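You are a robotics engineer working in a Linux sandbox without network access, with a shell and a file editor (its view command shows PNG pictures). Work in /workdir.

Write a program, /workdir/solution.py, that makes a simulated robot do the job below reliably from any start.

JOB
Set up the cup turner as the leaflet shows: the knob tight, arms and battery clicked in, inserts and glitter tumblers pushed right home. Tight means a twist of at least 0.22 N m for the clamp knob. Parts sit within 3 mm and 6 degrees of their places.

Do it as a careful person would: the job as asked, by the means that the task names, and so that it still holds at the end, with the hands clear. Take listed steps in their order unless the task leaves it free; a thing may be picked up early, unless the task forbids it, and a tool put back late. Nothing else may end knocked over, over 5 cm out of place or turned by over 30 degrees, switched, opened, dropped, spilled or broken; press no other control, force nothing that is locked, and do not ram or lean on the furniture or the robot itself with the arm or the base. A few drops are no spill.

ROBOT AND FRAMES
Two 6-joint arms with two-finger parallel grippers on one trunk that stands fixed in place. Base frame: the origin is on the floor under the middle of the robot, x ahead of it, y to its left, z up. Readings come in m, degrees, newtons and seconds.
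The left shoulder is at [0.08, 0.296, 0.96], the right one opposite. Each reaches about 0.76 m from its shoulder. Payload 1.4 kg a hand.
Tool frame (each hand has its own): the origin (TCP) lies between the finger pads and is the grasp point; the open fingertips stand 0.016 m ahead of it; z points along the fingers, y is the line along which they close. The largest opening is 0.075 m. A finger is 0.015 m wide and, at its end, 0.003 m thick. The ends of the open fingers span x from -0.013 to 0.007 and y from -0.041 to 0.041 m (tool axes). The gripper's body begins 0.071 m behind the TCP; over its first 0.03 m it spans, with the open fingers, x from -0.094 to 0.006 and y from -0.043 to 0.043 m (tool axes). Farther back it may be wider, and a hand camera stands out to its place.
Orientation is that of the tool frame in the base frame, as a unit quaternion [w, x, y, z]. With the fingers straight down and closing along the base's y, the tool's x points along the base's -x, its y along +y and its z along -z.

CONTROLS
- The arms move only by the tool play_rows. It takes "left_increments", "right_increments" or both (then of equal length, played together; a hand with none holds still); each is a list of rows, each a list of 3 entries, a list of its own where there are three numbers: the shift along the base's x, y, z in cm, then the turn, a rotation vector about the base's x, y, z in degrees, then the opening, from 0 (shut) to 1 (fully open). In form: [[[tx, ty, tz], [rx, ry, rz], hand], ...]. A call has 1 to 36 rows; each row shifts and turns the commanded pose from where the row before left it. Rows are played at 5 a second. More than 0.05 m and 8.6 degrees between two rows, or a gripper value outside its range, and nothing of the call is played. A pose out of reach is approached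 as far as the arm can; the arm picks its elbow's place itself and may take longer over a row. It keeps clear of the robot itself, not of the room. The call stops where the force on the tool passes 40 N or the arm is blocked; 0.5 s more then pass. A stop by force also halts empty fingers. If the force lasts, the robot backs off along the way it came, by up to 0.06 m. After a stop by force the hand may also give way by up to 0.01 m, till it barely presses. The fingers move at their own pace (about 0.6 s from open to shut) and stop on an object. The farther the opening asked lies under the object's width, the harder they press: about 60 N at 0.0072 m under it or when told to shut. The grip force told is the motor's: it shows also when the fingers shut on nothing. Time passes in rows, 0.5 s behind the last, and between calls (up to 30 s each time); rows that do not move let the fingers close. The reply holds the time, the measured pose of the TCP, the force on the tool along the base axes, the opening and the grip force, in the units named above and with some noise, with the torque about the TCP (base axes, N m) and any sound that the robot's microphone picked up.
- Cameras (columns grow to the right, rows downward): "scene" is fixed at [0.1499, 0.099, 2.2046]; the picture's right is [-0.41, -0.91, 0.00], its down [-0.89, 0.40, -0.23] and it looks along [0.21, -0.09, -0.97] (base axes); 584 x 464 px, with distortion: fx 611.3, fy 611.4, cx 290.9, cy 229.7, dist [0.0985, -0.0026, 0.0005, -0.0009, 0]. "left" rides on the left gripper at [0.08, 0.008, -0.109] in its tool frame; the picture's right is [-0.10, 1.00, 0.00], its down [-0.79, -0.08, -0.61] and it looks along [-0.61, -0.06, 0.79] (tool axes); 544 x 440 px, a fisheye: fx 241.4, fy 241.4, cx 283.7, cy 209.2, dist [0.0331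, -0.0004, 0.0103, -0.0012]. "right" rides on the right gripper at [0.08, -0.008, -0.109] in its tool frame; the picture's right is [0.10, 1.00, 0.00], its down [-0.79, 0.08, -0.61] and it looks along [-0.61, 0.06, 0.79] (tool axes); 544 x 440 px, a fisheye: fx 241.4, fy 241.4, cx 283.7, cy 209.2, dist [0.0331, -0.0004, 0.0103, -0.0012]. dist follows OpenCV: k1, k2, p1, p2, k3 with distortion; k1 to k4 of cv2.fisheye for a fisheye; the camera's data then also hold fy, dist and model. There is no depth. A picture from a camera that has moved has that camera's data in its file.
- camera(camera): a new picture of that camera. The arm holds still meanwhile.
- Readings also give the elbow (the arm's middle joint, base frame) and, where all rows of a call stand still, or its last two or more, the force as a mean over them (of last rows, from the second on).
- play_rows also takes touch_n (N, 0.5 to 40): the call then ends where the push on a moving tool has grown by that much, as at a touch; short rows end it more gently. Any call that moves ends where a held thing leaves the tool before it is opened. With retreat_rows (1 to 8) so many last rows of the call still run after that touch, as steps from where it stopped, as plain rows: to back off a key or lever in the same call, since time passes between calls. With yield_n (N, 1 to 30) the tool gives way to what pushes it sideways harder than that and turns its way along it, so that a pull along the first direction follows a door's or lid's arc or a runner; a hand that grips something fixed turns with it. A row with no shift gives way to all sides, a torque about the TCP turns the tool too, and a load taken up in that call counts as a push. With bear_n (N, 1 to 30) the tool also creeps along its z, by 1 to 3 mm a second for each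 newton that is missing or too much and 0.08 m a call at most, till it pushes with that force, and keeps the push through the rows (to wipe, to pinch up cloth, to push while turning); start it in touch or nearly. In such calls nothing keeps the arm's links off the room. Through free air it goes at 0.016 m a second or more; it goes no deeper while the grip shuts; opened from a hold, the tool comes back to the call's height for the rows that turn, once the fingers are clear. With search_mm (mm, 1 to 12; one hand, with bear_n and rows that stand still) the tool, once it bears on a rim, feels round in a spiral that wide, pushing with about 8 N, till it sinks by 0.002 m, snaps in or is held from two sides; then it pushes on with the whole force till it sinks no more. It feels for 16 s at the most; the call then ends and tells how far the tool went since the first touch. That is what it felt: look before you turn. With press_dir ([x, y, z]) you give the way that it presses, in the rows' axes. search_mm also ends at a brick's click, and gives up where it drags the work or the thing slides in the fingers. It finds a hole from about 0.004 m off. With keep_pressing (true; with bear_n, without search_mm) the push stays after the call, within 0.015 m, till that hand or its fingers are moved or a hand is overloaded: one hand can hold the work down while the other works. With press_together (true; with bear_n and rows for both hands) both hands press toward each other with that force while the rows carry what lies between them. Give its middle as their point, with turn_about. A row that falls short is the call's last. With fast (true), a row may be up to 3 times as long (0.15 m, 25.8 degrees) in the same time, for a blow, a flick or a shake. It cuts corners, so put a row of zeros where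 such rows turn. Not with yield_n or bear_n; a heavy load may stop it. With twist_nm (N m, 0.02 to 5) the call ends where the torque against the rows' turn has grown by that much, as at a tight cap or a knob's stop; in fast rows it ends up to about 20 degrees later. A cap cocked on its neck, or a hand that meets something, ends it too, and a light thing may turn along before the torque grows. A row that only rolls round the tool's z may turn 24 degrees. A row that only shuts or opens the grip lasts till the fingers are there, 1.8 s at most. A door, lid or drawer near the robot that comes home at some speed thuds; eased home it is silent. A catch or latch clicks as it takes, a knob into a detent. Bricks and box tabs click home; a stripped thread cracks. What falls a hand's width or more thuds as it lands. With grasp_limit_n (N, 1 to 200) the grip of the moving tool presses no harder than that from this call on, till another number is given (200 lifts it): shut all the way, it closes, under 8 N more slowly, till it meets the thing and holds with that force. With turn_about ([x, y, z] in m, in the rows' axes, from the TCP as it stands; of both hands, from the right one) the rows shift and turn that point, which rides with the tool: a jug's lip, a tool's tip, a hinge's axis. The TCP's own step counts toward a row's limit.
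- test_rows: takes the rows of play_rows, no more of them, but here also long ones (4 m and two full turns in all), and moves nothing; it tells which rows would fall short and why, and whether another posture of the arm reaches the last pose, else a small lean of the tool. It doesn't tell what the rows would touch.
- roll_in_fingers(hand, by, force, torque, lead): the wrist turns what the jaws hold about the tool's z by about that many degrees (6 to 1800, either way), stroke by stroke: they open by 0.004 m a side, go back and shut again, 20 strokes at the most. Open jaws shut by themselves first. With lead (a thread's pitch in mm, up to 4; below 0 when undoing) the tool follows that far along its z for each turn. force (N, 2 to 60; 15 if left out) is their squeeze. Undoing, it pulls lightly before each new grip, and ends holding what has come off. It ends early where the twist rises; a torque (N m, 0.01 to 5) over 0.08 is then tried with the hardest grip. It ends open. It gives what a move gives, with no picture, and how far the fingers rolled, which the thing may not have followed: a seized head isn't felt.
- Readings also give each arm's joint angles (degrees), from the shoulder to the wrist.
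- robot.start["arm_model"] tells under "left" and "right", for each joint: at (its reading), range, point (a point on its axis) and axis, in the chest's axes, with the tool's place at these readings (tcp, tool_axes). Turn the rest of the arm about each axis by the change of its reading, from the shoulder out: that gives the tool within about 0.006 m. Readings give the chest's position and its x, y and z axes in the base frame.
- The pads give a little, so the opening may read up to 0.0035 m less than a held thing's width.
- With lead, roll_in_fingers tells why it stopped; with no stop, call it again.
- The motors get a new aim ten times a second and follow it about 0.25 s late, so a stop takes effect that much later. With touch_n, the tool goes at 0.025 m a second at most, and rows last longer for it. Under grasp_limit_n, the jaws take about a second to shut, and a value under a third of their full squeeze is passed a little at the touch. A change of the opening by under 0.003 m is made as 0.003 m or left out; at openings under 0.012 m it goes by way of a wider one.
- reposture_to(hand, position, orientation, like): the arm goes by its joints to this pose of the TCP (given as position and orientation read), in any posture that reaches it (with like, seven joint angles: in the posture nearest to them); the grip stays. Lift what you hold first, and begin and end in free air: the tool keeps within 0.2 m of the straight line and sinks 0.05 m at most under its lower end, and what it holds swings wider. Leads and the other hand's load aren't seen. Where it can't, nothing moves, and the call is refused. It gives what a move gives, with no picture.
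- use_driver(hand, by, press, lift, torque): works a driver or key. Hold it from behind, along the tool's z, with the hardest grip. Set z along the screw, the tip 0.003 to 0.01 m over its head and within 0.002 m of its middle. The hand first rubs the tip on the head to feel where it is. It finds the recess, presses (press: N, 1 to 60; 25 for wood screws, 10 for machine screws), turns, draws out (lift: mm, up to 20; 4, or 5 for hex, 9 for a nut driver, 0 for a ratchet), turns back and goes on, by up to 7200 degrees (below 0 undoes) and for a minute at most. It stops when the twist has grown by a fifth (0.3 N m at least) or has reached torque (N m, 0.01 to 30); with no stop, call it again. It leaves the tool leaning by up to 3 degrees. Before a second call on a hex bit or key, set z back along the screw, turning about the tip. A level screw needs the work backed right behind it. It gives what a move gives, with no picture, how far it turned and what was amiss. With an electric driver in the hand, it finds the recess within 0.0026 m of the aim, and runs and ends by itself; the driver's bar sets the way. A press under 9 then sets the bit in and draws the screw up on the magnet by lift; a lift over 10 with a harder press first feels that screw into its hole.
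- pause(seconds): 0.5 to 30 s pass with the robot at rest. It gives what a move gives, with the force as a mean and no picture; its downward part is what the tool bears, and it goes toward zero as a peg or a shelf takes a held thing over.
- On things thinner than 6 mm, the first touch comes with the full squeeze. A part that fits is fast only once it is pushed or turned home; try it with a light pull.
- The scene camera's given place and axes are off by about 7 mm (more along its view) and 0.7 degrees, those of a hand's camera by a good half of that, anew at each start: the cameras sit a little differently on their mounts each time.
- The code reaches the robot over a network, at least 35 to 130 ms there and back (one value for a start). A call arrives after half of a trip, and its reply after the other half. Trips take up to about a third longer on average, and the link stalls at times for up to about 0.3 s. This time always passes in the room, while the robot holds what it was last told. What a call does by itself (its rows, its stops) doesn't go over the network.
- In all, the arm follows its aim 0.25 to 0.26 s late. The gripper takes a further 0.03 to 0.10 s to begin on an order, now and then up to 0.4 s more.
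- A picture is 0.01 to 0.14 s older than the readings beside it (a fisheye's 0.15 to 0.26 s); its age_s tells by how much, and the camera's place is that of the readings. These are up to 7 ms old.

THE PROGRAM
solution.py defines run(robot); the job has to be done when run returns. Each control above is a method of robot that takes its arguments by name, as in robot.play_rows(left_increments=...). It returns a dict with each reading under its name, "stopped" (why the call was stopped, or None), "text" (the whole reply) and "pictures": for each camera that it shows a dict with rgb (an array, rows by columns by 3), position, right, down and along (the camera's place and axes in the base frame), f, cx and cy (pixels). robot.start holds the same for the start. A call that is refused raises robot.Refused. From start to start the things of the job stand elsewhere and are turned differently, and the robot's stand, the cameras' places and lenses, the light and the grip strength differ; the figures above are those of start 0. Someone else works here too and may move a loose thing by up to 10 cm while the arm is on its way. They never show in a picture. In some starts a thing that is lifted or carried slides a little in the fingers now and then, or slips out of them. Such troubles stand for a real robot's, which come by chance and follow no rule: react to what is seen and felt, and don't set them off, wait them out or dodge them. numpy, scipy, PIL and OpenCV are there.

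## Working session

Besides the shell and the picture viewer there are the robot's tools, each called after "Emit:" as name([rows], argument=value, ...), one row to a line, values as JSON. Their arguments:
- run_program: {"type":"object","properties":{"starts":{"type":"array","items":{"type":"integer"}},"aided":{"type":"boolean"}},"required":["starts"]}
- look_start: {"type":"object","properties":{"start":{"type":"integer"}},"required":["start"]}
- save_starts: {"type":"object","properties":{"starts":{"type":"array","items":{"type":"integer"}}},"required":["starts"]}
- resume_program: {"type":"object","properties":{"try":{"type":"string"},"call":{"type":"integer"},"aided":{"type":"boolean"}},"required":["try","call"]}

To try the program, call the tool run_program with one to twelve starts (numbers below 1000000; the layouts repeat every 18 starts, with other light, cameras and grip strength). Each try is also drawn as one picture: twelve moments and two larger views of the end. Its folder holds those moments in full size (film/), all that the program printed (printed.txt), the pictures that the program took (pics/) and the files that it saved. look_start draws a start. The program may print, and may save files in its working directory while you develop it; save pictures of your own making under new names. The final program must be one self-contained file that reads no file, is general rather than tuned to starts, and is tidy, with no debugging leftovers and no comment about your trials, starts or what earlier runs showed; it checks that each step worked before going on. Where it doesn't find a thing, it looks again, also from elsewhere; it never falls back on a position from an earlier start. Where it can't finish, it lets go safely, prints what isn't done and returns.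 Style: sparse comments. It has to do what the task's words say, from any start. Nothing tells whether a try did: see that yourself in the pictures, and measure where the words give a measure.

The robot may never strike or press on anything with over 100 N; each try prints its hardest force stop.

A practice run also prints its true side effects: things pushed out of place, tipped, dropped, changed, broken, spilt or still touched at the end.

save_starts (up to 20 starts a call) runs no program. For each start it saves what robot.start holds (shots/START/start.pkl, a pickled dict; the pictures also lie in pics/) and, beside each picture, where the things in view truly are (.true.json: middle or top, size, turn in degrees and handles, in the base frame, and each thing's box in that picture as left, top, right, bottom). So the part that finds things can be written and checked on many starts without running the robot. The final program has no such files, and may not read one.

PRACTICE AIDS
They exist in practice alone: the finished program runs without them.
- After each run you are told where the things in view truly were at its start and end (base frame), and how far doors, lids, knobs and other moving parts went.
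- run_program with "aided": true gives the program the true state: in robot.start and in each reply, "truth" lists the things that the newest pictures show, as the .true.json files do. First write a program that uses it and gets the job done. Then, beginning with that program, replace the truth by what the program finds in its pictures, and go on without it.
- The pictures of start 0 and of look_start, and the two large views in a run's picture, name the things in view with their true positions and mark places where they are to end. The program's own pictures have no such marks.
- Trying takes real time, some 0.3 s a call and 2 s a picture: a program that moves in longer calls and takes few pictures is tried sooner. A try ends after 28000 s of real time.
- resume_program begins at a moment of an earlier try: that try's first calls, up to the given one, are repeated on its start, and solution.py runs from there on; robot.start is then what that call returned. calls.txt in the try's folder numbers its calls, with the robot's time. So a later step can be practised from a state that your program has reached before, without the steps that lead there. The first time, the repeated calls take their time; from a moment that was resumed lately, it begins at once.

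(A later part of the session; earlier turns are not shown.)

```bash
cd /workdir && cat dev/p0_geom.py dev/p1_models.py
```

```text
import copy
import itertools

import cv2
import numpy as np
from scipy.linalg import block_diag
from scipy.ndimage import gaussian_filter1d, maximum_filter1d
from scipy.spatial import ConvexHull, cKDTree
from scipy.spatial.transform import Rotation

MM = 1e-3
DEG = np.pi / 180
EX, EY, EZ = np.eye(3)
norm = np.linalg.norm


# ---------------------------------------------------------------- poses (4 x 4)

def pose(p=(0, 0, 0), R=np.eye(3)):
    T = np.zeros(np.broadcast_shapes(np.shape(p)[:-1], np.shape(R)[:-2]) + (4, 4))
    T[..., :3, :3], T[..., :3, 3], T[..., 3, 3] = R, p, 1
    return T


def shift(x=0.0, y=0.0, z=0.0):
    return pose((x * MM, y * MM, z * MM))


def rot(v):
    return cv2.Rodrigues(np.asarray(v, float).reshape(3, 1))[0]


def turn(axis, degrees):
    return pose(R=rot(np.asarray(axis, float) * degrees * DEG))


def turns(axis, step, span=360):
    return [turn(axis, a) for a in range(0, span, step)]


def rotvec(R):
    return Rotation.from_matrix(R[:3, :3]).as_rotvec()


def inv(T):
    return pose(-T[:3, :3].T @ T[:3, 3], T[:3, :3].T)


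def apply(T, P):
    return np.asarray(P) @ T[:3, :3].T + T[:3, 3]


def exp6(d):
    return pose(d[:3], rot(d[3:]))


def log6(T):
    return np.r_[T[:3, 3], rotvec(T)]


def moved(T, d):
    return pose(T[:3, 3] + d, T[:3, :3])


def blend(A, B, s):
    return pose(A[:3, 3] + s * (B[:3, 3] - A[:3, 3]), rot(s * rotvec(B @ inv(A))) @ A[:3, :3])


def gap(A, B):
    """Distance (m) and angle (degrees) between two poses."""
    return norm(A[:3, 3] - B[:3, 3]), norm(rotvec(inv(A) @ B)) / DEG


def heading(v):
    return np.arctan2(v[1], v[0]) / DEG


def wrap(a, period=360.0):
    return (a + period / 2) % period - period / 2


def unit(v):
    return v / np.maximum(norm(v, axis=-1, keepdims=True), 1e-12)


def adjoint(T):
    R, p = T[:3, :3], T[:3, 3]
    return np.block([[R, np.cross(p, R.T).T], [np.zeros((3, 3)), R]])


def spread(mm, degrees, within=np.eye(4)):
    """How far a pose may be off, as a matrix; the amounts are given along the axes of the frame within."""
    return adjoint(within) * np.r_[np.broadcast_to(mm, 3) * MM, np.broadcast_to(degrees, 3) * DEG]


def level(T):
    """The room's axes, seen from the pose T."""
    return pose(R=T[:3, :3].T)


# ---------------------------------------------------------------- shapes (given in mm)

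# Colour; then mean and spread of brightness, redness and blueness as logarithms against the board's.
MATERIALS = {
    "none": ((0.60, 0.60, 0.60), (-0.5, 0.1, -0.1), (9, 9, 9)),
    "wood": ((0.80, 0.71, 0.54), (-0.15, 0.23, -0.28), (0.35, 0.04, 0.05)),
    "plate": ((0.83, 0.73, 0.57), (-0.2, 0.22, -0.26), (0.4, 0.04, 0.05)),
    "board": ((0.58, 0.69, 0.79), (-0.12, 0.0, 0.0), (0.3, 0.03, 0.035)),
    "rest": ((0.55, 0.46, 0.32), (-0.85, 0.24, -0.29), (0.45, 0.05, 0.07)),
    "black": ((0.13, 0.13, 0.13), (-1.55, 0.14, -0.09), (0.4, 0.06, 0.07)),
    "grey": ((0.56, 0.59, 0.62), (-0.5, 0.075, -0.035), (0.42, 0.04, 0.045)),
    "white": ((0.90, 0.90, 0.87), (-0.05, 0.125, -0.10), (0.35, 0.03, 0.035)),
    "metal": ((0.62, 0.60, 0.56), (-0.65, 0.17, -0.2), (0.35, 0.08, 0.12)),
    "alu": ((0.85, 0.86, 0.87), (0.08, 0.12, -0.085), (0.3, 0.04, 0.04)),
    "pink": ((0.88, 0.62, 0.69), (-0.25, 0.45, 0.02), (0.35, 0.1, 0.045)),
    "green": ((0.30, 0.70, 0.36), (-0.65, -0.53, -0.55), (0.4, 0.08, 0.08)),
    "bore": ((0.08, 0.25, 0.10), (-1.9, -0.3, -0.47), (0.4, 0.25, 0.17)),
    "red": ((0.55, 0.06, 0.08), (-1.35, 1.45, -0.04), (0.35, 0.35, 0.07)),
    "blue": ((0.12, 0.25, 0.66), (-0.85, -0.32, 0.64), (0.35, 0.1, 0.15)),
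    "orange": ((0.92, 0.48, 0.15), (-0.7, 0.7, -0.7), (0.45, 0.13, 0.18)),
    "hand": ((0.10, 0.10, 0.10), (-1.4, 0.15, -0.1), (0.5, 0.05, 0.05)),
}
MATERIAL = {name: i for i, name in enumerate(MATERIALS)}
ALBEDO, TINT, TINT_SPREAD = np.array(list(MATERIALS.values()), np.float32).transpose(1, 0, 2)


class Solid:
    """A convex piece: its planes, points along its edges, and its axis if it is round."""

    def __init__(self, corners, material, edges=(), axis=None, step=3.0):
        self.corners = np.asarray(corners, float) * MM
        self.material = MATERIAL[material]
        planes = ConvexHull(self.corners).equations
        self.planes = planes[np.unique(planes.round(6), axis=0, return_index=True)[1]]
        self.axis = axis
        points, tangents = [np.zeros((0, 3))], [np.zeros((0, 3))]
        for a, b in edges:
            n = int(norm(b - a) / step + 0.537)
            if n:
                points.append((a + np.outer((np.arange(n) + 0.5) / n, b - a)) * MM)
                tangents.append(np.tile(unit(b - a), (n, 1)))
        self.points, self.tangents = np.vstack(points), np.vstack(tangents)


def box(x, y, z, material, step=3.0):
    c = np.array(list(itertools.product(x, y, z)), float)
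    edges = [(c[i], c[i | k]) for i in range(8) for k in (1, 2, 4) if not i & k]
    return Solid(c, material, edges, step=step)


def cylinder(axis, span, radii, material, centre=(0, 0, 0), rims=(0, 1)):
    radii = np.broadcast_to(radii, 2)
    u = np.roll(axis, 1)
    v = np.cross(axis, u)
    ends = [np.asarray(centre, float) + axis * s for s in span]

    def circle(n):
        a = (np.arange(n) + 0.5) * 2 * np.pi / n
        return np.outer(np.cos(a), u) + np.outer(np.sin(a), v)

    solid = Solid(np.vstack([e + r * circle(20) for e, r in zip(ends, radii)]), material,
                  axis=(ends[0] * MM, ends[1] * MM, radii * MM))
    for k in rims:
        ring = circle(int(max(14, radii[k] * 2 + 0.37)))
        solid.points = np.vstack([solid.points, (ends[k] + radii[k] * ring) * MM])
        solid.tangents = np.vstack([solid.tangents, np.cross(axis, ring)])
    return solid


def frame(x, y, z, wall, material):
    """Four walls round the opening x by y."""
    wx, wy = np.broadcast_to(wall, 2)
    long = (x[0] - wx, x[1] + wx)
    return [box(long, (y[0] - wy, y[0]), z, material), box(long, (y[1], y[1] + wy), z, material),
            box((x[0] - wx, x[0]), y, z, material), box((x[1], x[1] + wx), y, z, material)]


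def about(centre, size):
    return centre - size / 2, centre + size / 2


class Shape:
    def __init__(self, solids):
        self.solids = solids
        self.planes = np.vstack([s.planes for s in solids])
        self.starts = np.cumsum([0] + [len(s.planes) for s in solids[:-1]])
        self.owner = np.concatenate([[k] * len(s.planes) for k, s in enumerate(solids)])
        self.materials = np.array([s.material for s in solids])
        self.points = np.vstack([s.points for s in solids])
        self.tangents = np.vstack([s.tangents for s in solids])
        self.corners = np.vstack([s.corners for s in solids])
        self.centre = (self.corners.min(0) + self.corners.max(0)) / 2
        self.radius = norm(self.corners - self.centre, axis=1).max()

    def edges(self, eye):
        """Edge points and tangents, with the outlines of round pieces as seen from eye."""
        points, tangents = [self.points], [self.tangents]
        for a, b, radii in (s.axis for s in self.solids if s.axis):
            along = unit(b - a)
            out = eye - a - along * ((eye - a) @ along)
            c = radii.mean() / max(norm(out), 1e-6)
            n = int(norm(b - a) / (3 * MM) + 0.537)
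            if c < 0.95 and n:
                s = ((np.arange(n) + 0.5) / n)[:, None]
                for sign in (1, -1):
                    side = c * unit(out) + sign * np.sqrt(1 - c * c) * np.cross(along, unit(out))
                    p, q = a + radii[0] * side, b + radii[1] * side
                    points.append(p + s * (q - p))
                    tangents.append(np.tile(unit(q - p), (n, 1)))
        return np.vstack(points), np.vstack(tangents)

    def cast(self, eye, rays):
        """Distance, plane index of the first hit of each ray (inf where it misses)."""
        slope = rays @ self.planes[:, :3].T
        slope[np.abs(slope) < 1e-9] = 1e-9
        t = -(self.planes[:, :3] @ eye + self.planes[:, 3]) / slope
        entry = np.where(slope < 0, t, -np.inf)
        near = np.maximum.reduceat(entry, self.starts, axis=1)
        far = np.minimum.reduceat(np.where(slope > 0, t, np.inf), self.starts, axis=1)
        near[(near > far) | (near <= 0)] = np.inf
        first = near.argmin(1)
        plane = np.where(self.owner == first[:, None], entry, -np.inf).argmax(1)
        return near.min(1), plane

    def distance(self, points):
        """A lower bound of the distance of each point from the shape; below 0 inside."""
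        d = points @ self.planes[:, :3].T + self.planes[:, 3]
        return np.maximum.reduceat(d, self.starts, axis=1).min(1)


class Part:
    """A shape with a pose, which may ride on a parent: the base, a hand or a camera."""

    def __init__(self, kind, shape, local, parent=None):
        self.kind, self.shape, self.local, self.parent = kind, shape, local, parent
        self.slack = spread(0.01, 0.01)

    @property
    def T(self):
        return self.local if self.parent is None else self.parent.T @ self.local

    @T.setter
    def T(self, T):
        self.local = T if self.parent is None else inv(self.parent.T) @ T

    def attach(self, parent):
        T, self.parent = self.T, parent
        self.T = T


def cast(parts, eye, rays):
    """Distance, part index, material and surface normal that each ray meets first."""
    n = len(rays)
    depth, who, material, normal = np.full(n, np.inf), np.full(n, -1), np.zeros(n, int), np.zeros((n, 3))
    for k, part in enumerate(parts):
        shape, T = part.shape, part.T
        R, to = T[:3, :3], apply(T, shape.centre) - eye
        along = rays @ to
        close = np.nonzero((to @ to - along ** 2 < shape.radius ** 2) & (along > -shape.radius))[0]
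        for near in (close[i:i + 4000] for i in range(0, len(close), 4000)):
            t, plane = shape.cast(apply(inv(T), eye), rays[near] @ R)
            hit = t < depth[near]
            i, plane = near[hit], plane[hit]
            depth[i], who[i] = t[hit], k
            material[i], normal[i] = shape.materials[shape.owner[plane]], shape.planes[plane, :3] @ R.T
    return depth, who, material, normal


# ---------------------------------------------------------------- the kit
# Each part's frame is that of its place on the base: x towards the motors, y left, z up.

BLOCK_X, POST_Y, STATIONS = 62.4, 20.0, (68.0, -28.0)
PLATE_TOP, POCKET_FLOOR, POST_TOP, STUD_TOP = 17.4, 32.0, 102.0, 118.0
PAN_X, DOCK = -31.5, (62.2, -92.5)
BOARD_SIZE, BOARD_THICKNESS, TABLE_LEVEL = (340.0, 820.0), 8.0, 0.74


def block(x, y, z, material="none"):
    return Solid(list(itertools.product(x, y, z)), material)


def base_solids():
    solids = [box(about(0, 190), about(0, 236), (2, PLATE_TOP), "plate")]
    outer, inner, z = about(BLOCK_X, 63.4), about(BLOCK_X, 52), (PLATE_TOP, 46)
    left, right = (about(y, 48) for y in STATIONS)
    for y in ((POST_Y - 80, right[0]), (right[1], left[0]), (left[1], POST_Y + 80)):
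        solids.append(box(outer, y, z, "black"))
    for y in (left, right):
        solids += [box((outer[0], inner[0]), y, z, "black"), box((inner[1], outer[1]), y, z, "black"),
                   box(inner, y, (PLATE_TOP, POCKET_FLOOR), "black")]
    solids += [box(about(BLOCK_X, 14), about(POST_Y, 14), (46, POST_TOP), "metal"),
               cylinder(EZ, (POST_TOP, STUD_TOP), 2.6, "metal", (BLOCK_X, POST_Y, 0))]
    for y in STATIONS:
        solids += frame(about(PAN_X, 105.1), about(y, 59), (PLATE_TOP, 18.7), 4.9, "black")
    return solids + frame(about(DOCK[0], 46), about(DOCK[1], 31.6), (PLATE_TOP, 29.6), 2.4, "black")


def knob_solids():
    lobe = np.array([(0, 0), (12.3, -7.1), (16.6, -2.4), (16.6, 2.4), (12.3, 7.1)])
    solids = [cylinder(EZ, (-10.5, -0.5), 9.2, "black")]
    for k in range(6):
        outline = lobe @ turn(EZ, 60 * k)[:2, :2]
        low, high = (np.c_[outline, np.full(5, z)] for z in (-0.5, 10.2))
        edges = [(ring[i], ring[i + 1]) for ring in (low, high) for i in (1, 2, 3)]
        solids.append(Solid(np.vstack([low, high]), "black", edges + [(low[i], high[i]) for i in (2, 3)], step=2))
    return solids


def tumbler_solids(colour):
    return [cylinder(EX, (-49.8, 50), (27.9, 28.4), colour), cylinder(EX, (-50, -49.8), 27.9, "metal", rims=())]


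def finger_solids(sign, with_edges):
    levels = [(16, 6.3, -5.7, 2.8, 0), (-10.8, 6.4, -28.6, 7.5, 0.7), (-44, 6.6, -52.3, 21.3, 2.4), (-56, 7, -94, 27, 3)]
    rings = [np.array([(front, sign * pad, z), (front, sign * thick, z), (back, sign * (pad + thick / 2), z),
                       (back, sign * pad, z)]) for z, front, back, thick, pad in levels]
    solids = []
    for k, (a, b) in enumerate(zip(rings, rings[1:])):
        edges = [(a[i], b[i]) for i in (0, 1, 3)] + [(a[0], a[1]), (a[0], a[3])] * (k == 0)
        solids.append(Solid(np.vstack([a, b]), "hand", edges if with_edges and k < 2 else (), step=1.5))
    return solids


SHAPES = {kind: Shape(solids) for kind, solids in {
    "base": base_solids(),
    "motor": [box((-24.8, 24.8), about(0, 46), about(0, 62), "grey"),
              box((-43, -24.8), about(0, 8), about(9, 8), "metal"),
              cylinder(EX, (-25, -24.8), 14.8, "black", (0, 0, 9), rims=(0,))],
    "bar": frame(about(0, 15.2), about(0, 15.2), (-5, 5), (6.1, 67.1), "alu"),
    "knob": knob_solids(),
    "pan": frame(about(0, 100), about(0, 54), about(0, 17), 2, "pink")
    + [box(about(0, 100), about(0, 54), (-8.5, -6.5), "pink")],
    "arm": [box((29.5, 52.5), about(0, 24), about(0, 24), "white"), cylinder(EX, (-52.5, 29.5), 7.9, "white"),
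            cylinder(EX, (-2.6, 1.7), 11.9, "white")],
    "insert": [cylinder(EX, (-24.2, 24.2), 25, "green"), cylinder(EX, (-26, -24.2), (22.6, 25), "green", rims=(0,)),
               cylinder(EX, (24.2, 26), (25, 22.6), "green", rims=(1,)), cylinder(EX, (-26.1, 26.1), 8.6, "bore")],
    "red": tumbler_solids("red"),
    "blue": tumbler_solids("blue"),
    "battery": [box(about(0, 44), about(0, 30), about(0, 42), "orange"),
                box(about(0, 35.5), (-15.1, -14), about(8, 15), "black")],
    "rest": [box(about(0, 200), (-28, -15), (0, 11), "rest"), box(about(0, 200), (15, 28), (0, 11), "rest"),
             block(about(0, 200), (-15, 15), (0, 3), "rest")],
    "board": [box(*(about(0, s) for s in BOARD_SIZE), (-0.5, 0), "board", step=6),
              block(*(about(0, s) for s in BOARD_SIZE), (-BOARD_THICKNESS, -0.5), "rest")],
    "table": [block((-210, 600), (-610, 620), (-40, -BOARD_THICKNESS), "wood")],
    "finger+": finger_solids(1, True),
    "finger-": finger_solids(-1, True),
    "palm": [block((-95, 8), (-66, 66), (-100, -50), "hand")],
    "neck": [cylinder(EZ, (-200, -100), 33, "hand", (-44.5, 0, 0))],
    "wrist": [cylinder(EZ, (-140, -100), 31, "hand", (-44.5, 0, 0)), cylinder(EZ, (-270, -140), 48, "hand", (-44.5, 0, 0)),
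              block((66, 110), (-25, 25), (-143, -99), "hand"), block((-15, 70), (-10, 10), (-135, -115), "hand")],
    "leaflet": [Solid([(x, y, z) for y in (-290, 290) for x, z in ((205, -8), (400, -8), (290, 270), (400, 270))], "none")],
    "wall": [block((-600, 600), (-700, -605), (-50, 800))],
    "backdrop": [block((-2000, 2000), (-2000, 2000), (200, 300), "white"),
                 block((-300, -200), (-2000, 2000), (-2000, 2000), "white")],
}.items()}


def new_part(kind, T, parent=None):
    return Part(kind, SHAPES[kind], T, parent)


def skin(solids, step):
    """Points spread over the surface of some solids."""
    points = []
    for solid in solids:
        for a, b, c in solid.corners[ConvexHull(solid.corners).simplices]:
            n = int(max(norm(b - a), norm(c - a), norm(c - b)) / (step * MM)) + 1
            u, v = (g.ravel()[:, None] / n for g in np.mgrid[:n + 1, :n + 1])
            points.append((a + u * (b - a) + v * (c - a))[(u + v)[:, 0] < 1 + 1e-9])
    points = np.vstack([s.corners for s in solids] + points)
    return points[np.unique(np.floor(points / (0.8 * step * MM)), axis=0, return_index=True)[1]]


FINGER_SKIN = {s: np.vstack([skin(finger_solids(s, False)[:1], 6), skin(finger_solids(s, False)[1:], 11)]) for s in (1, -1)}
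BODY_SKIN = np.vstack([skin([block((-95, 8), (-45, 45), (-100, -56))], 13), skin(SHAPES["wrist"].solids, 18)])
SKINS = {kind: skin(SHAPES[kind].solids, 8) for kind in
         ("base", "motor", "bar", "knob", "pan", "arm", "insert", "red", "blue", "battery", "rest")}


def patches(shape, count):
    """Equal patches of the open surface: their middles, normals (as long as the area) and materials."""
    rng = np.random.default_rng(0)
    hulls = [ConvexHull(solid.corners) for solid in shape.solids]
    triangles = np.vstack([hull.points[hull.simplices] for hull in hulls])
    normals = np.vstack([hull.equations[:, :3] for hull in hulls])
    materials = np.repeat(shape.materials, [len(hull.simplices) for hull in hulls])
    areas = norm(np.cross(triangles[:, 1] - triangles[:, 0], triangles[:, 2] - triangles[:, 0]), axis=1) / 2
    k = np.searchsorted(np.cumsum(areas), (np.arange(8 * count) + 0.5) / (8 * count) * areas.sum())
    points = np.einsum("nc,ncx->nx", rng.dirichlet((1, 1, 1), len(k)), triangles[k])
    bare = np.nonzero(shape.distance(points + 0.05 * MM * normals[k]) > 0)[0]
    pick = bare[np.linspace(0, len(bare) - 1, count).astype(int)]
    return points[pick], normals[k[pick]] * areas.sum() * len(bare) / len(k) / count, materials[k[pick]]


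PATCHES = {kind: patches(SHAPES[kind], 900 if kind == "base" else 400) for kind in SKINS}


def finger_skin(width):
    return np.vstack([FINGER_SKIN[s] + s * width / 2 * EY for s in (1, -1)])


def gripper_parts(T, width, parent=None):
    return [new_part(kind, T @ pose(side * width / 2 * EY), parent)
            for kind, side in (("finger+", 1), ("finger-", -1), ("palm", 0))]
```

```bash
cd /workdir && cat dev/p2_view.py dev/p3_hand.py
```

```text
# ---------------------------------------------------------------- pictures

def camera_pose(picture):
    axes = np.array([picture["right"], picture["down"], picture["along"]], float).T
    return pose(picture["position"], Rotation.from_matrix(axes).as_matrix())


class View(Part):
    """A picture of a hand's fisheye camera; T is the camera's pose in the room."""

    def __init__(self, picture, T):
        super().__init__("view", None, T)
        self.smooth = cv2.GaussianBlur(np.asarray(picture["rgb"], np.float32) / 255, (0, 0), 0.7)
        self.focal = np.array([picture["f"], picture.get("fy", picture["f"])], float)
        self.middle = np.array([picture["cx"], picture["cy"]], float)
        self.dist = np.asarray(picture["dist"], float)[:4]
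        self.own = []

    def bend(self, angle):
        return angle * (1 + angle ** 2 * np.polyval(self.dist[::-1], angle ** 2))

    def pixels(self, local):
        r = np.maximum(np.hypot(local[..., 0], local[..., 1]), 1e-9)
        return local[..., :2] * (self.bend(np.arctan2(r, local[..., 2])) / r)[..., None] * self.focal + self.middle

    def project(self, points):
        return self.pixels(apply(inv(self.T), points))

    def rays(self, uv):
        xy = (uv - self.middle) / self.focal
        angles = np.linspace(0, 1.6, 400)
        angle = np.interp(norm(xy, axis=-1), self.bend(angles), angles)[..., None]
        return np.concatenate([unit(xy) * np.sin(angle), np.cos(angle)], -1) @ self.T[:3, :3].T

    def inside(self, uv, margin=3):
        h, w = self.smooth.shape[:2]
        return ((uv[..., 0] > margin) & (uv[..., 0] < w - 1 - margin) & (uv[..., 1] > margin)
                & (uv[..., 1] < h - 1 - margin) & (norm((uv - self.middle) / self.focal, axis=-1) < 1.14))

    def sample(self, uv):
        uv = uv.astype(np.float32)
        return cv2.remap(self.smooth, uv[..., 0], uv[..., 1], cv2.INTER_LINEAR, borderMode=cv2.BORDER_REPLICATE)


def shade(material, normal):
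    return ALBEDO[material] * (0.72 + 0.28 * normal[:, 2:])


class Edges:
    """The visible edge points of some parts in a view, with how well the picture fits across each."""

    def __init__(self, view, parts, scene, reach, spacing=2.5):
        self.view, self.parts, self.reach = view, parts, reach
        eye = view.T[:3, 3]
        found = [part.shape.edges(apply(inv(part.T), eye)) for part in parts]
        who = np.concatenate([np.full(len(p), k) for k, (p, _) in enumerate(found)])
        index = np.concatenate([np.arange(len(p)) for p, _ in found])
        local = np.vstack([p for p, _ in found])
        points = np.vstack([apply(part.T, p) for part, (p, _) in zip(parts, found)])
        tangents = np.vstack([t @ part.T[:3, :3].T for part, (_, t) in zip(parts, found)])
        uv = view.project(points)
        along = view.project(points + tangents * MM) - uv
        distance = norm(points - eye, axis=1)
        keep = np.nonzero(view.inside(uv) & (norm(along, axis=1) * distance > 0.25 * MM * view.focal[0]))[0]
        scene = list(scene) + view.own
        depth = cast(scene, eye, unit(points[keep] - eye))[0]
        keep = keep[depth > distance[keep] - 0.8 * MM]
        cell = np.c_[np.floor(uv[keep] / spacing), np.round(heading(along[keep].T) / 45) % 4]
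        keep = keep[np.unique(cell, axis=0, return_index=True)[1]]
        normal = unit(along[keep])[:, ::-1] * (1, -1)
        sides = [cast(scene, eye, view.rays(uv[keep] + s * 1.3 * normal)) for s in (-1, 1)]
        (d0, w0, m0, n0), (d1, w1, m1, n1) = sides
        with np.errstate(invalid="ignore"):
            jump = np.abs(d0 - d1) > 8 * MM
        crease = (m0 == m1) & (((n0 * n1).sum(1) < 0.7) | jump)
        ours = np.array([any(p is q for q in parts) for p in scene] + [False])
        hidden = ((d0 < distance[keep] - 4 * MM) & ~ours[w0]) | ((d1 < distance[keep] - 4 * MM) & ~ours[w1])
        good = ((m0 != m1) | crease) & ~hidden
        keep = keep[good]
        self.who, self.index, self.local = who[keep], index[keep], local[keep]
        self.uv, self.normal = uv[keep], normal[good]
        self.sides = np.c_[m0, m1][good]
        self.expected = (shade(m1, n1) - shade(m0, n0))[good]
        self.count = len(keep)
        if self.count:
            self.score()

    def score(self):
        steps = np.arange(-self.reach - 1, self.reach + 1.01, 0.5)
        uv = self.uv[:, None] + steps[:, None] * self.normal[:, None]
        along = 1.0 * self.normal[:, None, ::-1] * (1, -1)
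        colour = (self.view.sample(uv) + self.view.sample(uv + along) + self.view.sample(uv - along)) / 3
        change = colour[:, 4:] - colour[:, :-4]
        same = self.sides[:, 0] == self.sides[:, 1]
        vague = same | np.isin(self.sides, [MATERIAL["none"], MATERIAL["metal"]]).any(1)
        size = norm(self.expected, axis=1)
        matched = (change * unit(self.expected)[:, None]).sum(2)
        strength = norm(change, axis=2)
        signed = np.maximum(matched, 0) ** 2 / (strength + 1e-6)
        self.response = np.where((vague | (size < 0.12))[:, None], strength, signed)
        self.response *= self.view.inside(uv[:, 2:-2], 1)
        needed = np.clip(0.22 * size, 0.04, 0.2)[:, None]
        self.weight = np.where(same, 0.35, np.where(vague, 0.5, 1.0))
        self.fit = self.response ** 2 / (self.response ** 2 + needed ** 2)
        self.steps = steps[2:-2]
        r = self.response
        self.peak = np.zeros_like(r, bool)
        self.peak[:, 1:-1] = (r[:, 1:-1] >= r[:, :-2]) & (r[:, 1:-1] > r[:, 2:]) & (self.fit[:, 1:-1] > 0.12)
        self.peak &= r > 0.5 * maximum_filter1d(r, 9, axis=1)
        self.place = np.tile(self.steps, (self.count, 1))
        bend = np.minimum(r[:, :-2] - 2 * r[:, 1:-1] + r[:, 2:], -1e-9)
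        self.place[:, 1:-1] += np.clip(0.25 * (r[:, :-2] - r[:, 2:]) / bend, -0.25, 0.25)

    def slopes(self, things=()):
        """Where the points now lie across their edges, and how that changes with the poses of these things."""
        back = inv(self.view.T)
        T = np.array([back @ part.T for part in self.parts])[self.who]
        local = np.einsum("nij,nj->ni", T[:, :3, :3], self.local) + T[:, :3, 3]
        uv = self.view.pixels(local)
        slope = np.stack([((self.view.pixels(local + 1e-5 * e) - uv) * self.normal).sum(1) for e in np.eye(3)], 1) / 1e-5
        in_part = np.einsum("nji,nj->ni", T[:, :3, :3], slope)
        by_part = np.c_[in_part, np.cross(self.local, in_part)]
        J = np.zeros((self.count, len(things), 6))
        for column, thing in enumerate(things):
            if thing is self.view:
                J[:, column] = -np.c_[slope, np.cross(local, slope)]
            for k, part in enumerate(self.parts):
                if thing is part or thing is part.parent:
                    carry = np.eye(6) if thing is part else adjoint(inv(part.local))
                    J[self.who == k, column] += by_part[self.who == k] @ carry
        return ((uv - self.uv) * self.normal).sum(1), J.reshape(self.count, 6 * len(things))

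    def match(self, at, width):
        """Offset to the likeliest picture edge, and its weight."""
        off = self.place - at[:, None]
        likely = np.where(self.peak, self.fit * np.exp(-0.5 * (off / width) ** 2), 0)
        best = likely.argmax(1)[:, None]
        return np.take_along_axis(off, best, 1)[:, 0], np.take_along_axis(likely, best, 1)[:, 0] * self.weight

    def quality(self, which=slice(None)):
        """The share of the edge points that the picture bears out."""
        if not self.count:
            return 0.0
        weight = self.match(self.slopes()[0], 1.0)[1]
        return weight[which].sum() / max(self.weight[which].sum(), 1e-9)

    def search(self, at, slope, sigma, seed=0):
        """The step within about the spread sigma that lays most edge points on picture edges."""
        rng = np.random.default_rng(seed)
        pick = rng.permutation(self.count)[:450]
        slope, at = slope[pick] @ sigma, at[pick]
        ridge = (self.fit * self.peak * self.weight[:, None])[pick]
        rows = np.arange(len(pick))[:, None]
        gain = np.linalg.svd(slope / np.sqrt(len(pick)), full_matrices=False)
        axes, pixels = gain[2], gain[1]
        tries = rng.normal(size=(1500, 6)) * 1.2
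        tries[0] = 0
        width = max(0.22 * pixels[0], 1.0)
        for _ in range(6):
            table = maximum_filter1d(ridge, 2 * int(width) + 1, axis=1)
            table = gaussian_filter1d(table, width, axis=1, mode="constant")
            table[:, [0, -1]] = 0
            cell = np.clip(np.rint((at[:, None] + slope @ tries.T + self.reach) * 2), 0, table.shape[1] - 1)
            value = table[rows, cell.astype(int)].sum(0) / self.weight[pick].sum() - 0.004 * (tries ** 2).sum(1)
            best = tries[np.argsort(-value)[:25]]
            noise = rng.normal(size=(500, 6)) * np.minimum(width / np.maximum(pixels, 1e-6), 0.6) @ axes
            tries = np.vstack([best, best[rng.integers(0, 25, 500) * rng.integers(0, 2, 500)] + noise])
            width = max(width * 0.65, 1.0)
        return sigma @ best[0]


PIXEL_NOISE = 1.2


def adjust(edge_sets, free, widths=(2.5, 1.8, 1.3, 1.0, 1.0)):
    """Fit views and parts to the edges. free: {view or part: (prior local pose, spread in its own axes)}."""
    things = list(free)
    column = {thing: slice(6 * k, 6 * k + 6) for k, thing in enumerate(things)}
    prior = block_diag(*(np.linalg.inv(free[t][1] @ free[t][1].T + 1e-12 * np.eye(6)) for t in things))
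    for width in widths:
        H = prior.copy()
        g = -prior @ np.concatenate([log6(inv(free[t][0]) @ t.local) for t in things])
        for edges in (e for e in edge_sets if e.count):
            at, J = edges.slopes(things)
            off, weight = edges.match(at, width)
            weight = weight / PIXEL_NOISE ** 2
            H += J.T @ (J * weight[:, None])
            g += J.T @ (weight * off)
        step = np.linalg.solve(H, g)
        for thing in things:
            thing.local = thing.local @ exp6(step[column[thing]])
    cover = np.linalg.inv(H)
    return {thing: cover[column[thing], column[thing]] for thing in things}


def locate(view, thing, parts, scene, sigma, tries=2):
    """Search for the pose of the view, or of the thing that these parts make up; gives the quality of the fit."""
    free = {thing: (thing.local, sigma)}
    for k in range(tries):
        edges = Edges(view, parts, scene, 4)
        if edges.count < 8:
            return 0.0
        slope = edges.slopes([thing])[1]
        scale = sigma * (1.0 if k == 0 else 0.3)
        edges.reach = int(np.clip(2.5 * np.percentile(norm(slope @ scale, axis=1), 80), 4, 45))
        edges.score()
        thing.local = thing.local @ exp6(edges.search(np.zeros(edges.count), slope, scale))
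        adjust([edges], free, (2.0, 1.5))
    edges = Edges(view, parts, scene, 4)
    adjust([edges], free, (1.5, 1.2, 1.0))
    return edges.quality()

# ---------------------------------------------------------------- the arms

FULL_WIDTH = 0.075
STIFFNESS = np.array([300.0, 390.0, 350.0, 15.0, 13.0, 9.5])
HAND_BALLS = np.array([(-44.5, 0, -185), (-44.5, 0, -130), (-44.5, 35, -80), (-44.5, -35, -80), (-20, 0, -35)]) * MM
BALL_RADII = np.array([45] * 5 + [86] + [57] * 4 + [55, 73, 34, 21, 21, 24]) * MM
BODY_BALLS = np.array([(79, 0, -119, 25), (-31, 0, -235, 61), (-61, 0, -68, 61), (-18, 0, -9, 44),
                       (-12, 32, -47, 31), (-12, -32, -47, 31)]) * MM
PLATFORM = (0, 0, 0.8265), (0.16, 0.432, 0.024), 0.0
DOWN = pose(R=np.diag([-1.0, 1.0, -1.0]))


class Trouble(Exception):
    pass


def spin(axis, angles):
    K = np.cross(np.eye(3), axis)
    a = np.asarray(angles)[..., None, None]
    return np.eye(3) + np.sin(a) * K + (1 - np.cos(a)) * K @ K


def angle_about(axis, a, b):
    return np.arctan2(np.cross(a, b) @ axis, (a * b).sum(-1) - (a @ axis) * (b @ axis))


class Linkage:
    """Forward and inverse kinematics of one arm, from the robot's own description."""

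    def __init__(self, start, side):
        model, used = start["arm_model"][side], [0, 1, 3, 4, 5, 6]
        chest = pose(start["chest position"], np.array(start["chest axes"], float).T)
        self.at, self.range = (np.array(model[k], float)[used] * DEG for k in ("at", "range"))
        self.points = apply(chest, np.array(model["point"], float)[used])
        self.axes = unit(np.array(model["axis"], float)[used] @ chest[:3, :3].T)
        self.tool = chest @ pose(model["tcp"], Rotation.from_matrix(np.array(model["tool_axes"]).T).as_matrix())
        self.wrist = self.points[5] + self.axes[5] * ((self.points[4] - self.points[5]) @ self.axes[5])

    def forward(self, q):
        """The tool's pose, and a point on and the direction of each joint's axis, for one posture or many."""
        T, points, axes = np.broadcast_to(np.eye(4), q.shape[:-1] + (4, 4)), [], []
        for k, (point, axis) in enumerate(zip(self.points, self.axes)):
            points.append(T[..., :3, :3] @ point + T[..., :3, 3])
            axes.append(T[..., :3, :3] @ axis)
            R = spin(axis, q[..., k] - self.at[k])
            T = T @ pose(point - R @ point, R)
        return T @ self.tool, np.stack(points, -2), np.stack(axes, -2)

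    def inverse(self, T):
        """Joint angles for one pose or many, and their least distance (degrees) from a limit."""
        P, A = self.points, self.axes
        D = T @ inv(self.tool)
        wrist = D[..., :3, :3] @ self.wrist + D[..., :3, 3] - P[0]
        swing = angle_about(A[0], self.wrist - P[0], wrist)
        back = spin(A[0], -swing)
        R, wrist = back @ D[..., :3, :3], (back @ wrist[..., None])[..., 0] + P[0]
        last = R @ A[5]
        a, b = A[1] @ A[5], A[1] @ np.cross(A[4], A[5])
        side = np.arctan2(b, a) - np.sign(b) * np.arccos(np.clip(last @ A[1] / np.hypot(a, b), -1, 1))
        pitch = angle_about(A[1], spin(A[4], side) @ A[5], last)
        rest = np.swapaxes(spin(A[1], pitch) @ spin(A[4], side), -1, -2) @ R
        roll = angle_about(A[5], A[4], rest @ A[4])
        reach = wrist - spin(A[1], pitch) @ (self.wrist - P[3]) - P[1]
        upper, lower, reach = (v - A[1] * (v @ A[1])[..., None] for v in (P[2] - P[1], P[3] - P[2], reach))
        bent = angle_about(A[1], upper, lower)
        cosine = ((reach ** 2).sum(-1) - upper @ upper - lower @ lower) / (2 * norm(upper) * norm(lower))
        elbow = np.sign(bent) * np.arccos(np.clip(cosine, -1, 1)) - bent
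        shoulder = angle_about(A[1], upper + spin(A[1], elbow) @ lower, reach)
        q = wrap(self.at + np.stack([swing, shoulder, elbow, pitch - shoulder - elbow, side, roll], -1), 2 * np.pi)
        room = np.minimum(q - self.range[:, 0], self.range[:, 1] - q).min(-1) / DEG
        return q, np.where(np.abs(cosine) < 1, room, -90.0)


class Calibration:
    """A Kalman filter for where the tool truly is, against where the motors say it is."""

    SPREAD = np.r_[[0.6 * DEG, 0.6 * DEG, 0.6 * DEG, 2 * DEG, 1.5 * DEG, 0.5 * DEG], [0.02 * DEG] * 2, [0.05 * DEG] * 4,
                   [3 * MM] * 3, 0.4 * DEG, 0.4 * DEG, 2.5 * DEG, 15 * MM, 15 * MM, 3 * MM, 0.2 * DEG, 0.2 * DEG, 1.5 * DEG]
    ROOM, PIVOT = slice(18, 24), np.array([0.45, 0, 0.8])
    LOCAL = np.r_[[0.7 * MM] * 3, [0.18 * DEG] * 3]

    def __init__(self, linkage):
        self.linkage = linkage
        self.state = np.zeros(30)
        self.state[8:10] = 0.1 * DEG
        self.cover = np.diag(np.r_[self.SPREAD, self.LOCAL] ** 2)
        self.anchor = linkage.tool

    def memory(self, read):
        distance, angle = gap(read, self.anchor)
        return np.exp(-distance / 0.15 - angle / 60)

    def basis(self, read, memory):
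        _, P, A = self.linkage.forward(self.linkage.inverse(read)[0])
        p, R = read[:3, 3], read[:3, :3]
        J = np.vstack([np.cross(A, p - P).T, A.T])
        masses = ((1, 12, (P[1] + P[2]) / 2), (2, 10, (P[2] + P[3]) / 2), (3, 6, (P[3] + P[4]) / 2), (5, 8, P[5] + 0.04 * R[:, 2]))
        load = [sum(w * np.cross(EZ, c - P[j]) @ A[j] for last, w, c in masses if j <= last) for j in range(6)]
        room = np.block([[np.eye(3), np.cross(np.eye(3), p - self.PIVOT).T], [np.zeros((3, 3)), np.eye(3)]])
        return np.hstack([J, J * load, block_diag(R, R), room, memory * np.eye(6)])

    def error(self, read):
        return self.basis(read, self.memory(read)) @ self.state

    def true(self, read):
        e = self.error(read)
        return pose(read[:3, 3] + e[:3], rot(e[3:]) @ read[:3, :3])

    def reading(self, true):
        read = true
        for _ in range(3):
            e = self.error(read)
            read = pose(true[:3, 3] - e[:3], rot(-e[3:]) @ true[:3, :3])
        return read

    def doubt(self, read):
        """The spread of the true pose, in the tool's axes."""
        memory = self.memory(read)
        B = block_diag(read[:3, :3].T, read[:3, :3].T) @ self.basis(read, memory)
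        return np.linalg.cholesky(B @ self.cover @ B.T + np.diag(self.LOCAL ** 2) * (1.3 - memory ** 2))

    def learn(self, read, true, cover):
        fade = np.r_[np.ones(24), np.full(6, min(self.memory(read), 0.85))]
        self.state, self.anchor = self.state * fade, read
        self.cover = self.cover * np.outer(fade, fade) + np.diag(np.r_[np.zeros(24), self.LOCAL ** 2] * (1 - fade ** 2))
        B, R = self.basis(read, 1.0), block_diag(true[:3, :3], true[:3, :3])
        gain = self.cover @ B.T @ np.linalg.inv(B @ self.cover @ B.T + R @ cover @ R.T)
        self.state = self.state + gain @ (np.r_[true[:3, 3] - read[:3, 3], rotvec(true @ inv(read))] - B @ self.state)
        self.cover = self.cover - gain @ B @ self.cover


class Link:
    """The line to the robot; keeps the newest readings."""

    def __init__(self, robot):
        self.robot, self.last = robot, robot.start

    def call(self, name, **arguments):
        reply = getattr(self.robot, name)(**arguments)
        if "left_position" in reply:
            self.last = reply
        return reply


class Hand:
    """One arm. Poses given to it are true poses in the room; aim is its command in the motors' terms."""

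    def __init__(self, link, side):
        self.link, self.side = link, side
        self.linkage = Linkage(link.last, side)
        self.calibration = Calibration(self.linkage)
        self.told_mount = inv(self.linkage.tool) @ camera_pose(link.last["pictures"][side])
        self.mount = self.told_mount
        self.update()
        self.aim = self.read
        self.opening = min(self.width / FULL_WIDTH, 1.0)
        self.held, self.held_width = None, None

    def update(self):
        readings = self.link.last
        w, x, y, z = readings[self.side + "_orientation"]
        self.read = pose(readings[self.side + "_position"], Rotation.from_quat([x, y, z, w]).as_matrix())
        self.T = self.calibration.true(self.read)
        self.width = readings[self.side + "_width"]
        self.force = np.array(readings[self.side + "_ft_force"], float)

    def rows(self, aims):
        return [[((b - a)[:3, 3] * 100).tolist(), (rotvec(b @ inv(a)) / DEG).tolist(), float(self.opening)]
                for a, b in zip(aims, aims[1:])]

    def may(self, path):
        """Whether the robot would let the arm through these poses."""
        picks = np.unique(np.linspace(len(path) - 1, 0, 34).astype(int))
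        rows = self.rows([self.aim] + [self.calibration.reading(path[k]) for k in picks])
        return "fall short" not in self.link.call("test_rows", **{self.side + "_increments": rows})["text"]

    def play(self, aims, rest=0, beside=None, **options):
        """Run through these commanded poses, one row each; beside is another hand with its last command."""
        aims = list(aims) + [aims[-1] if len(aims) else self.aim] * rest
        plans = {self: aims}
        if beside:
            plans[beside[0]] = [blend(beside[0].aim, beside[1], (k + 1) / len(aims)) for k in range(len(aims))]
        for first in range(0, len(aims), 36):
            batches = {hand: [hand.aim] + plan[first:first + 36] for hand, plan in plans.items()}
            rows = {hand.side + "_increments": hand.rows(batch) for hand, batch in batches.items()}
            reply = self.link.call("play_rows", **rows, **options)
            if any("out of reach" in key for key in reply):
                reply["stopped"] = reply["stopped"] or "out of reach"
            for hand, batch in batches.items():
                hand.update()
                hand.aim = hand.read if reply["stopped"] else batch[-1]
            if reply["stopped"]:
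                break
        return reply

    def rows_along(self, path, speed):
        """Poses along a path of commanded poses, at speed (m per row), gentle at both ends."""
        path = [self.aim] + list(path)
        lengths = [max(d / speed, a / min(7.5, speed * 400)) for d, a in map(gap, path, path[1:])]
        marks = np.r_[0, np.cumsum(lengths) + 1e-9 * np.arange(1, len(path))]
        pace = np.ones(int(np.ceil(marks[-1] + 1.2)) if marks[-1] > 1 else 1)
        pace[[0, -1]] = 0.4
        aims = []
        for s in np.cumsum(pace) / pace.sum() * marks[-1]:
            k = min(np.searchsorted(marks, s), len(path) - 1)
            aims.append(blend(path[k - 1], path[k], (s - marks[k - 1]) / (marks[k] - marks[k - 1])))
        return aims

    def go(self, *path, speed=0.03, rest=0, **options):
        return self.play(self.rows_along([self.calibration.reading(T) for T in path], speed), rest, **options)

    def step(self, by, speed=0.01, **options):
        """Shift the command, keeping whatever lead it has over the tool."""
        return self.play(self.rows_along([moved(self.aim, by)], speed), **options)

    def shift_to(self, T, speed=0.01, **options):
        aim = pose(self.aim[:3, 3] + T[:3, 3] - self.T[:3, 3], (T @ inv(self.T) @ self.aim)[:3, :3])
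        return self.play(self.rows_along([aim], speed), **options)

    def creep(self, T, way, marks):
        """Come up to T along way by these marks (mm short of it), steering by the readings against the friction."""
        for left in marks:
            error = T[:3, 3] - way * left * MM - self.T[:3, 3]
            along = way * (error @ way)
            aim = pose(self.aim[:3, 3] + 0.9 * along + 0.7 * (error - along),
                       rot(0.6 * rotvec(T @ inv(self.T))) @ self.aim[:3, :3])
            reply = self.play(self.rows_along([aim], 0.012))
            if reply["stopped"]:
                raise Trouble("the %s hand met something" % self.side)

    def strained(self, aim, force, point):
        """The command under which the soft joints, at rest under aim, press with this force at that point."""
        q = self.linkage.inverse(aim)[0]
        _, points, axes = self.linkage.forward(q)
        return self.linkage.forward(q + (axes * np.cross(point - points, force)).sum(1) / STIFFNESS)[0]

    def relax(self):
        self.play(self.rows_along([self.read], 0.006))

    def jaws(self, width, **options):
        self.opening = float(np.clip(width / FULL_WIDTH, 0, 1))
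        return self.play([self.aim], **options)

    def picture(self):
        picture = self.link.call("camera", camera=self.side)["pictures"][self.side]
        view = View(picture, camera_pose(picture))
        view.hand, view.read, view.width = self, view.T @ inv(self.told_mount), self.width
        return view

    def place(self, view):
        view.T = self.calibration.true(view.read) @ self.mount
        view.own = gripper_parts(inv(self.mount), view.width, view) + [new_part("neck", inv(self.mount), view)]

    def find_mount(self, views):
        """Measure where the camera sits on the hand from the outlines of the fingers."""
        backdrop, sigma = new_part("backdrop", np.eye(4)), spread((3, 3, 6), 0.25)
        fingers = [gripper_parts(np.eye(4), view.width) for view in views]
        camera = copy.copy(views[0])
        camera.T, camera.own = self.told_mount, []
        locate(camera, camera, fingers[0][:2], fingers[0] + [backdrop], sigma)
        edge_sets = []
        for view, parts in zip(views, fingers):
            camera.smooth = view.smooth
            edge_sets.append(Edges(camera, parts[:2], parts + [backdrop], 4))
            edge_sets[-1].weight[edge_sets[-1].sides[:, 0] == edge_sets[-1].sides[:, 1]] = 0
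        adjust(edge_sets, {camera: (self.told_mount, sigma)})
        self.mount = camera.T

    def reaches(self, T):
        """Degrees to spare in the tightest joint, or mm to the robot's own body if less; for one pose or many."""
        q, room = self.linkage.inverse(T)
        centres = BODY_BALLS[:, :3] @ np.swapaxes(T[..., :3, :3], -1, -2) + T[..., None, :3, 3]
        gaps = []
        for middle, half, radius in (PLATFORM, (self.linkage.points[0], (0, 0, 0.04), 0.055)):
            out = np.abs(centres - middle) - half
            gaps.append(norm(np.maximum(out, 0), axis=-1) - radius - BODY_BALLS[:, 3] - 5 * MM)
        return np.minimum(np.minimum(room, q[..., 2] / DEG - 20), np.min(gaps, (0, -1)) / MM)

    def balls(self, T):
        """Centres of the balls that cover the arm, for one pose or many."""
        P = self.linkage.forward(self.linkage.inverse(T)[0])[1]
        links = [P[..., j, :] + (P[..., j + 1, :] - P[..., j, :]) * k / 5 for j, n in ((1, 5), (2, 6)) for k in range(n)]
        return np.stack(links + [T[..., :3, :3] @ p + T[..., :3, 3] for p in HAND_BALLS], -2)

    def bulk(self):
        return gripper_parts(self.T, self.width) + [new_part("wrist", self.T)] + [self.held] * bool(self.held)

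    def skin(self):
        own = np.vstack([finger_skin(max(self.width, self.opening * FULL_WIDTH)), BODY_SKIN])
        return np.vstack([own, apply(self.held.local, SKINS[self.held.kind])]) if self.held else own


def apart(a, b):
    """The gap between two arms, given their balls."""
    return (norm(a[..., None, :] - b[..., None, :, :], axis=-1) - BALL_RADII - BALL_RADII[:, None]).min((-1, -2))
```

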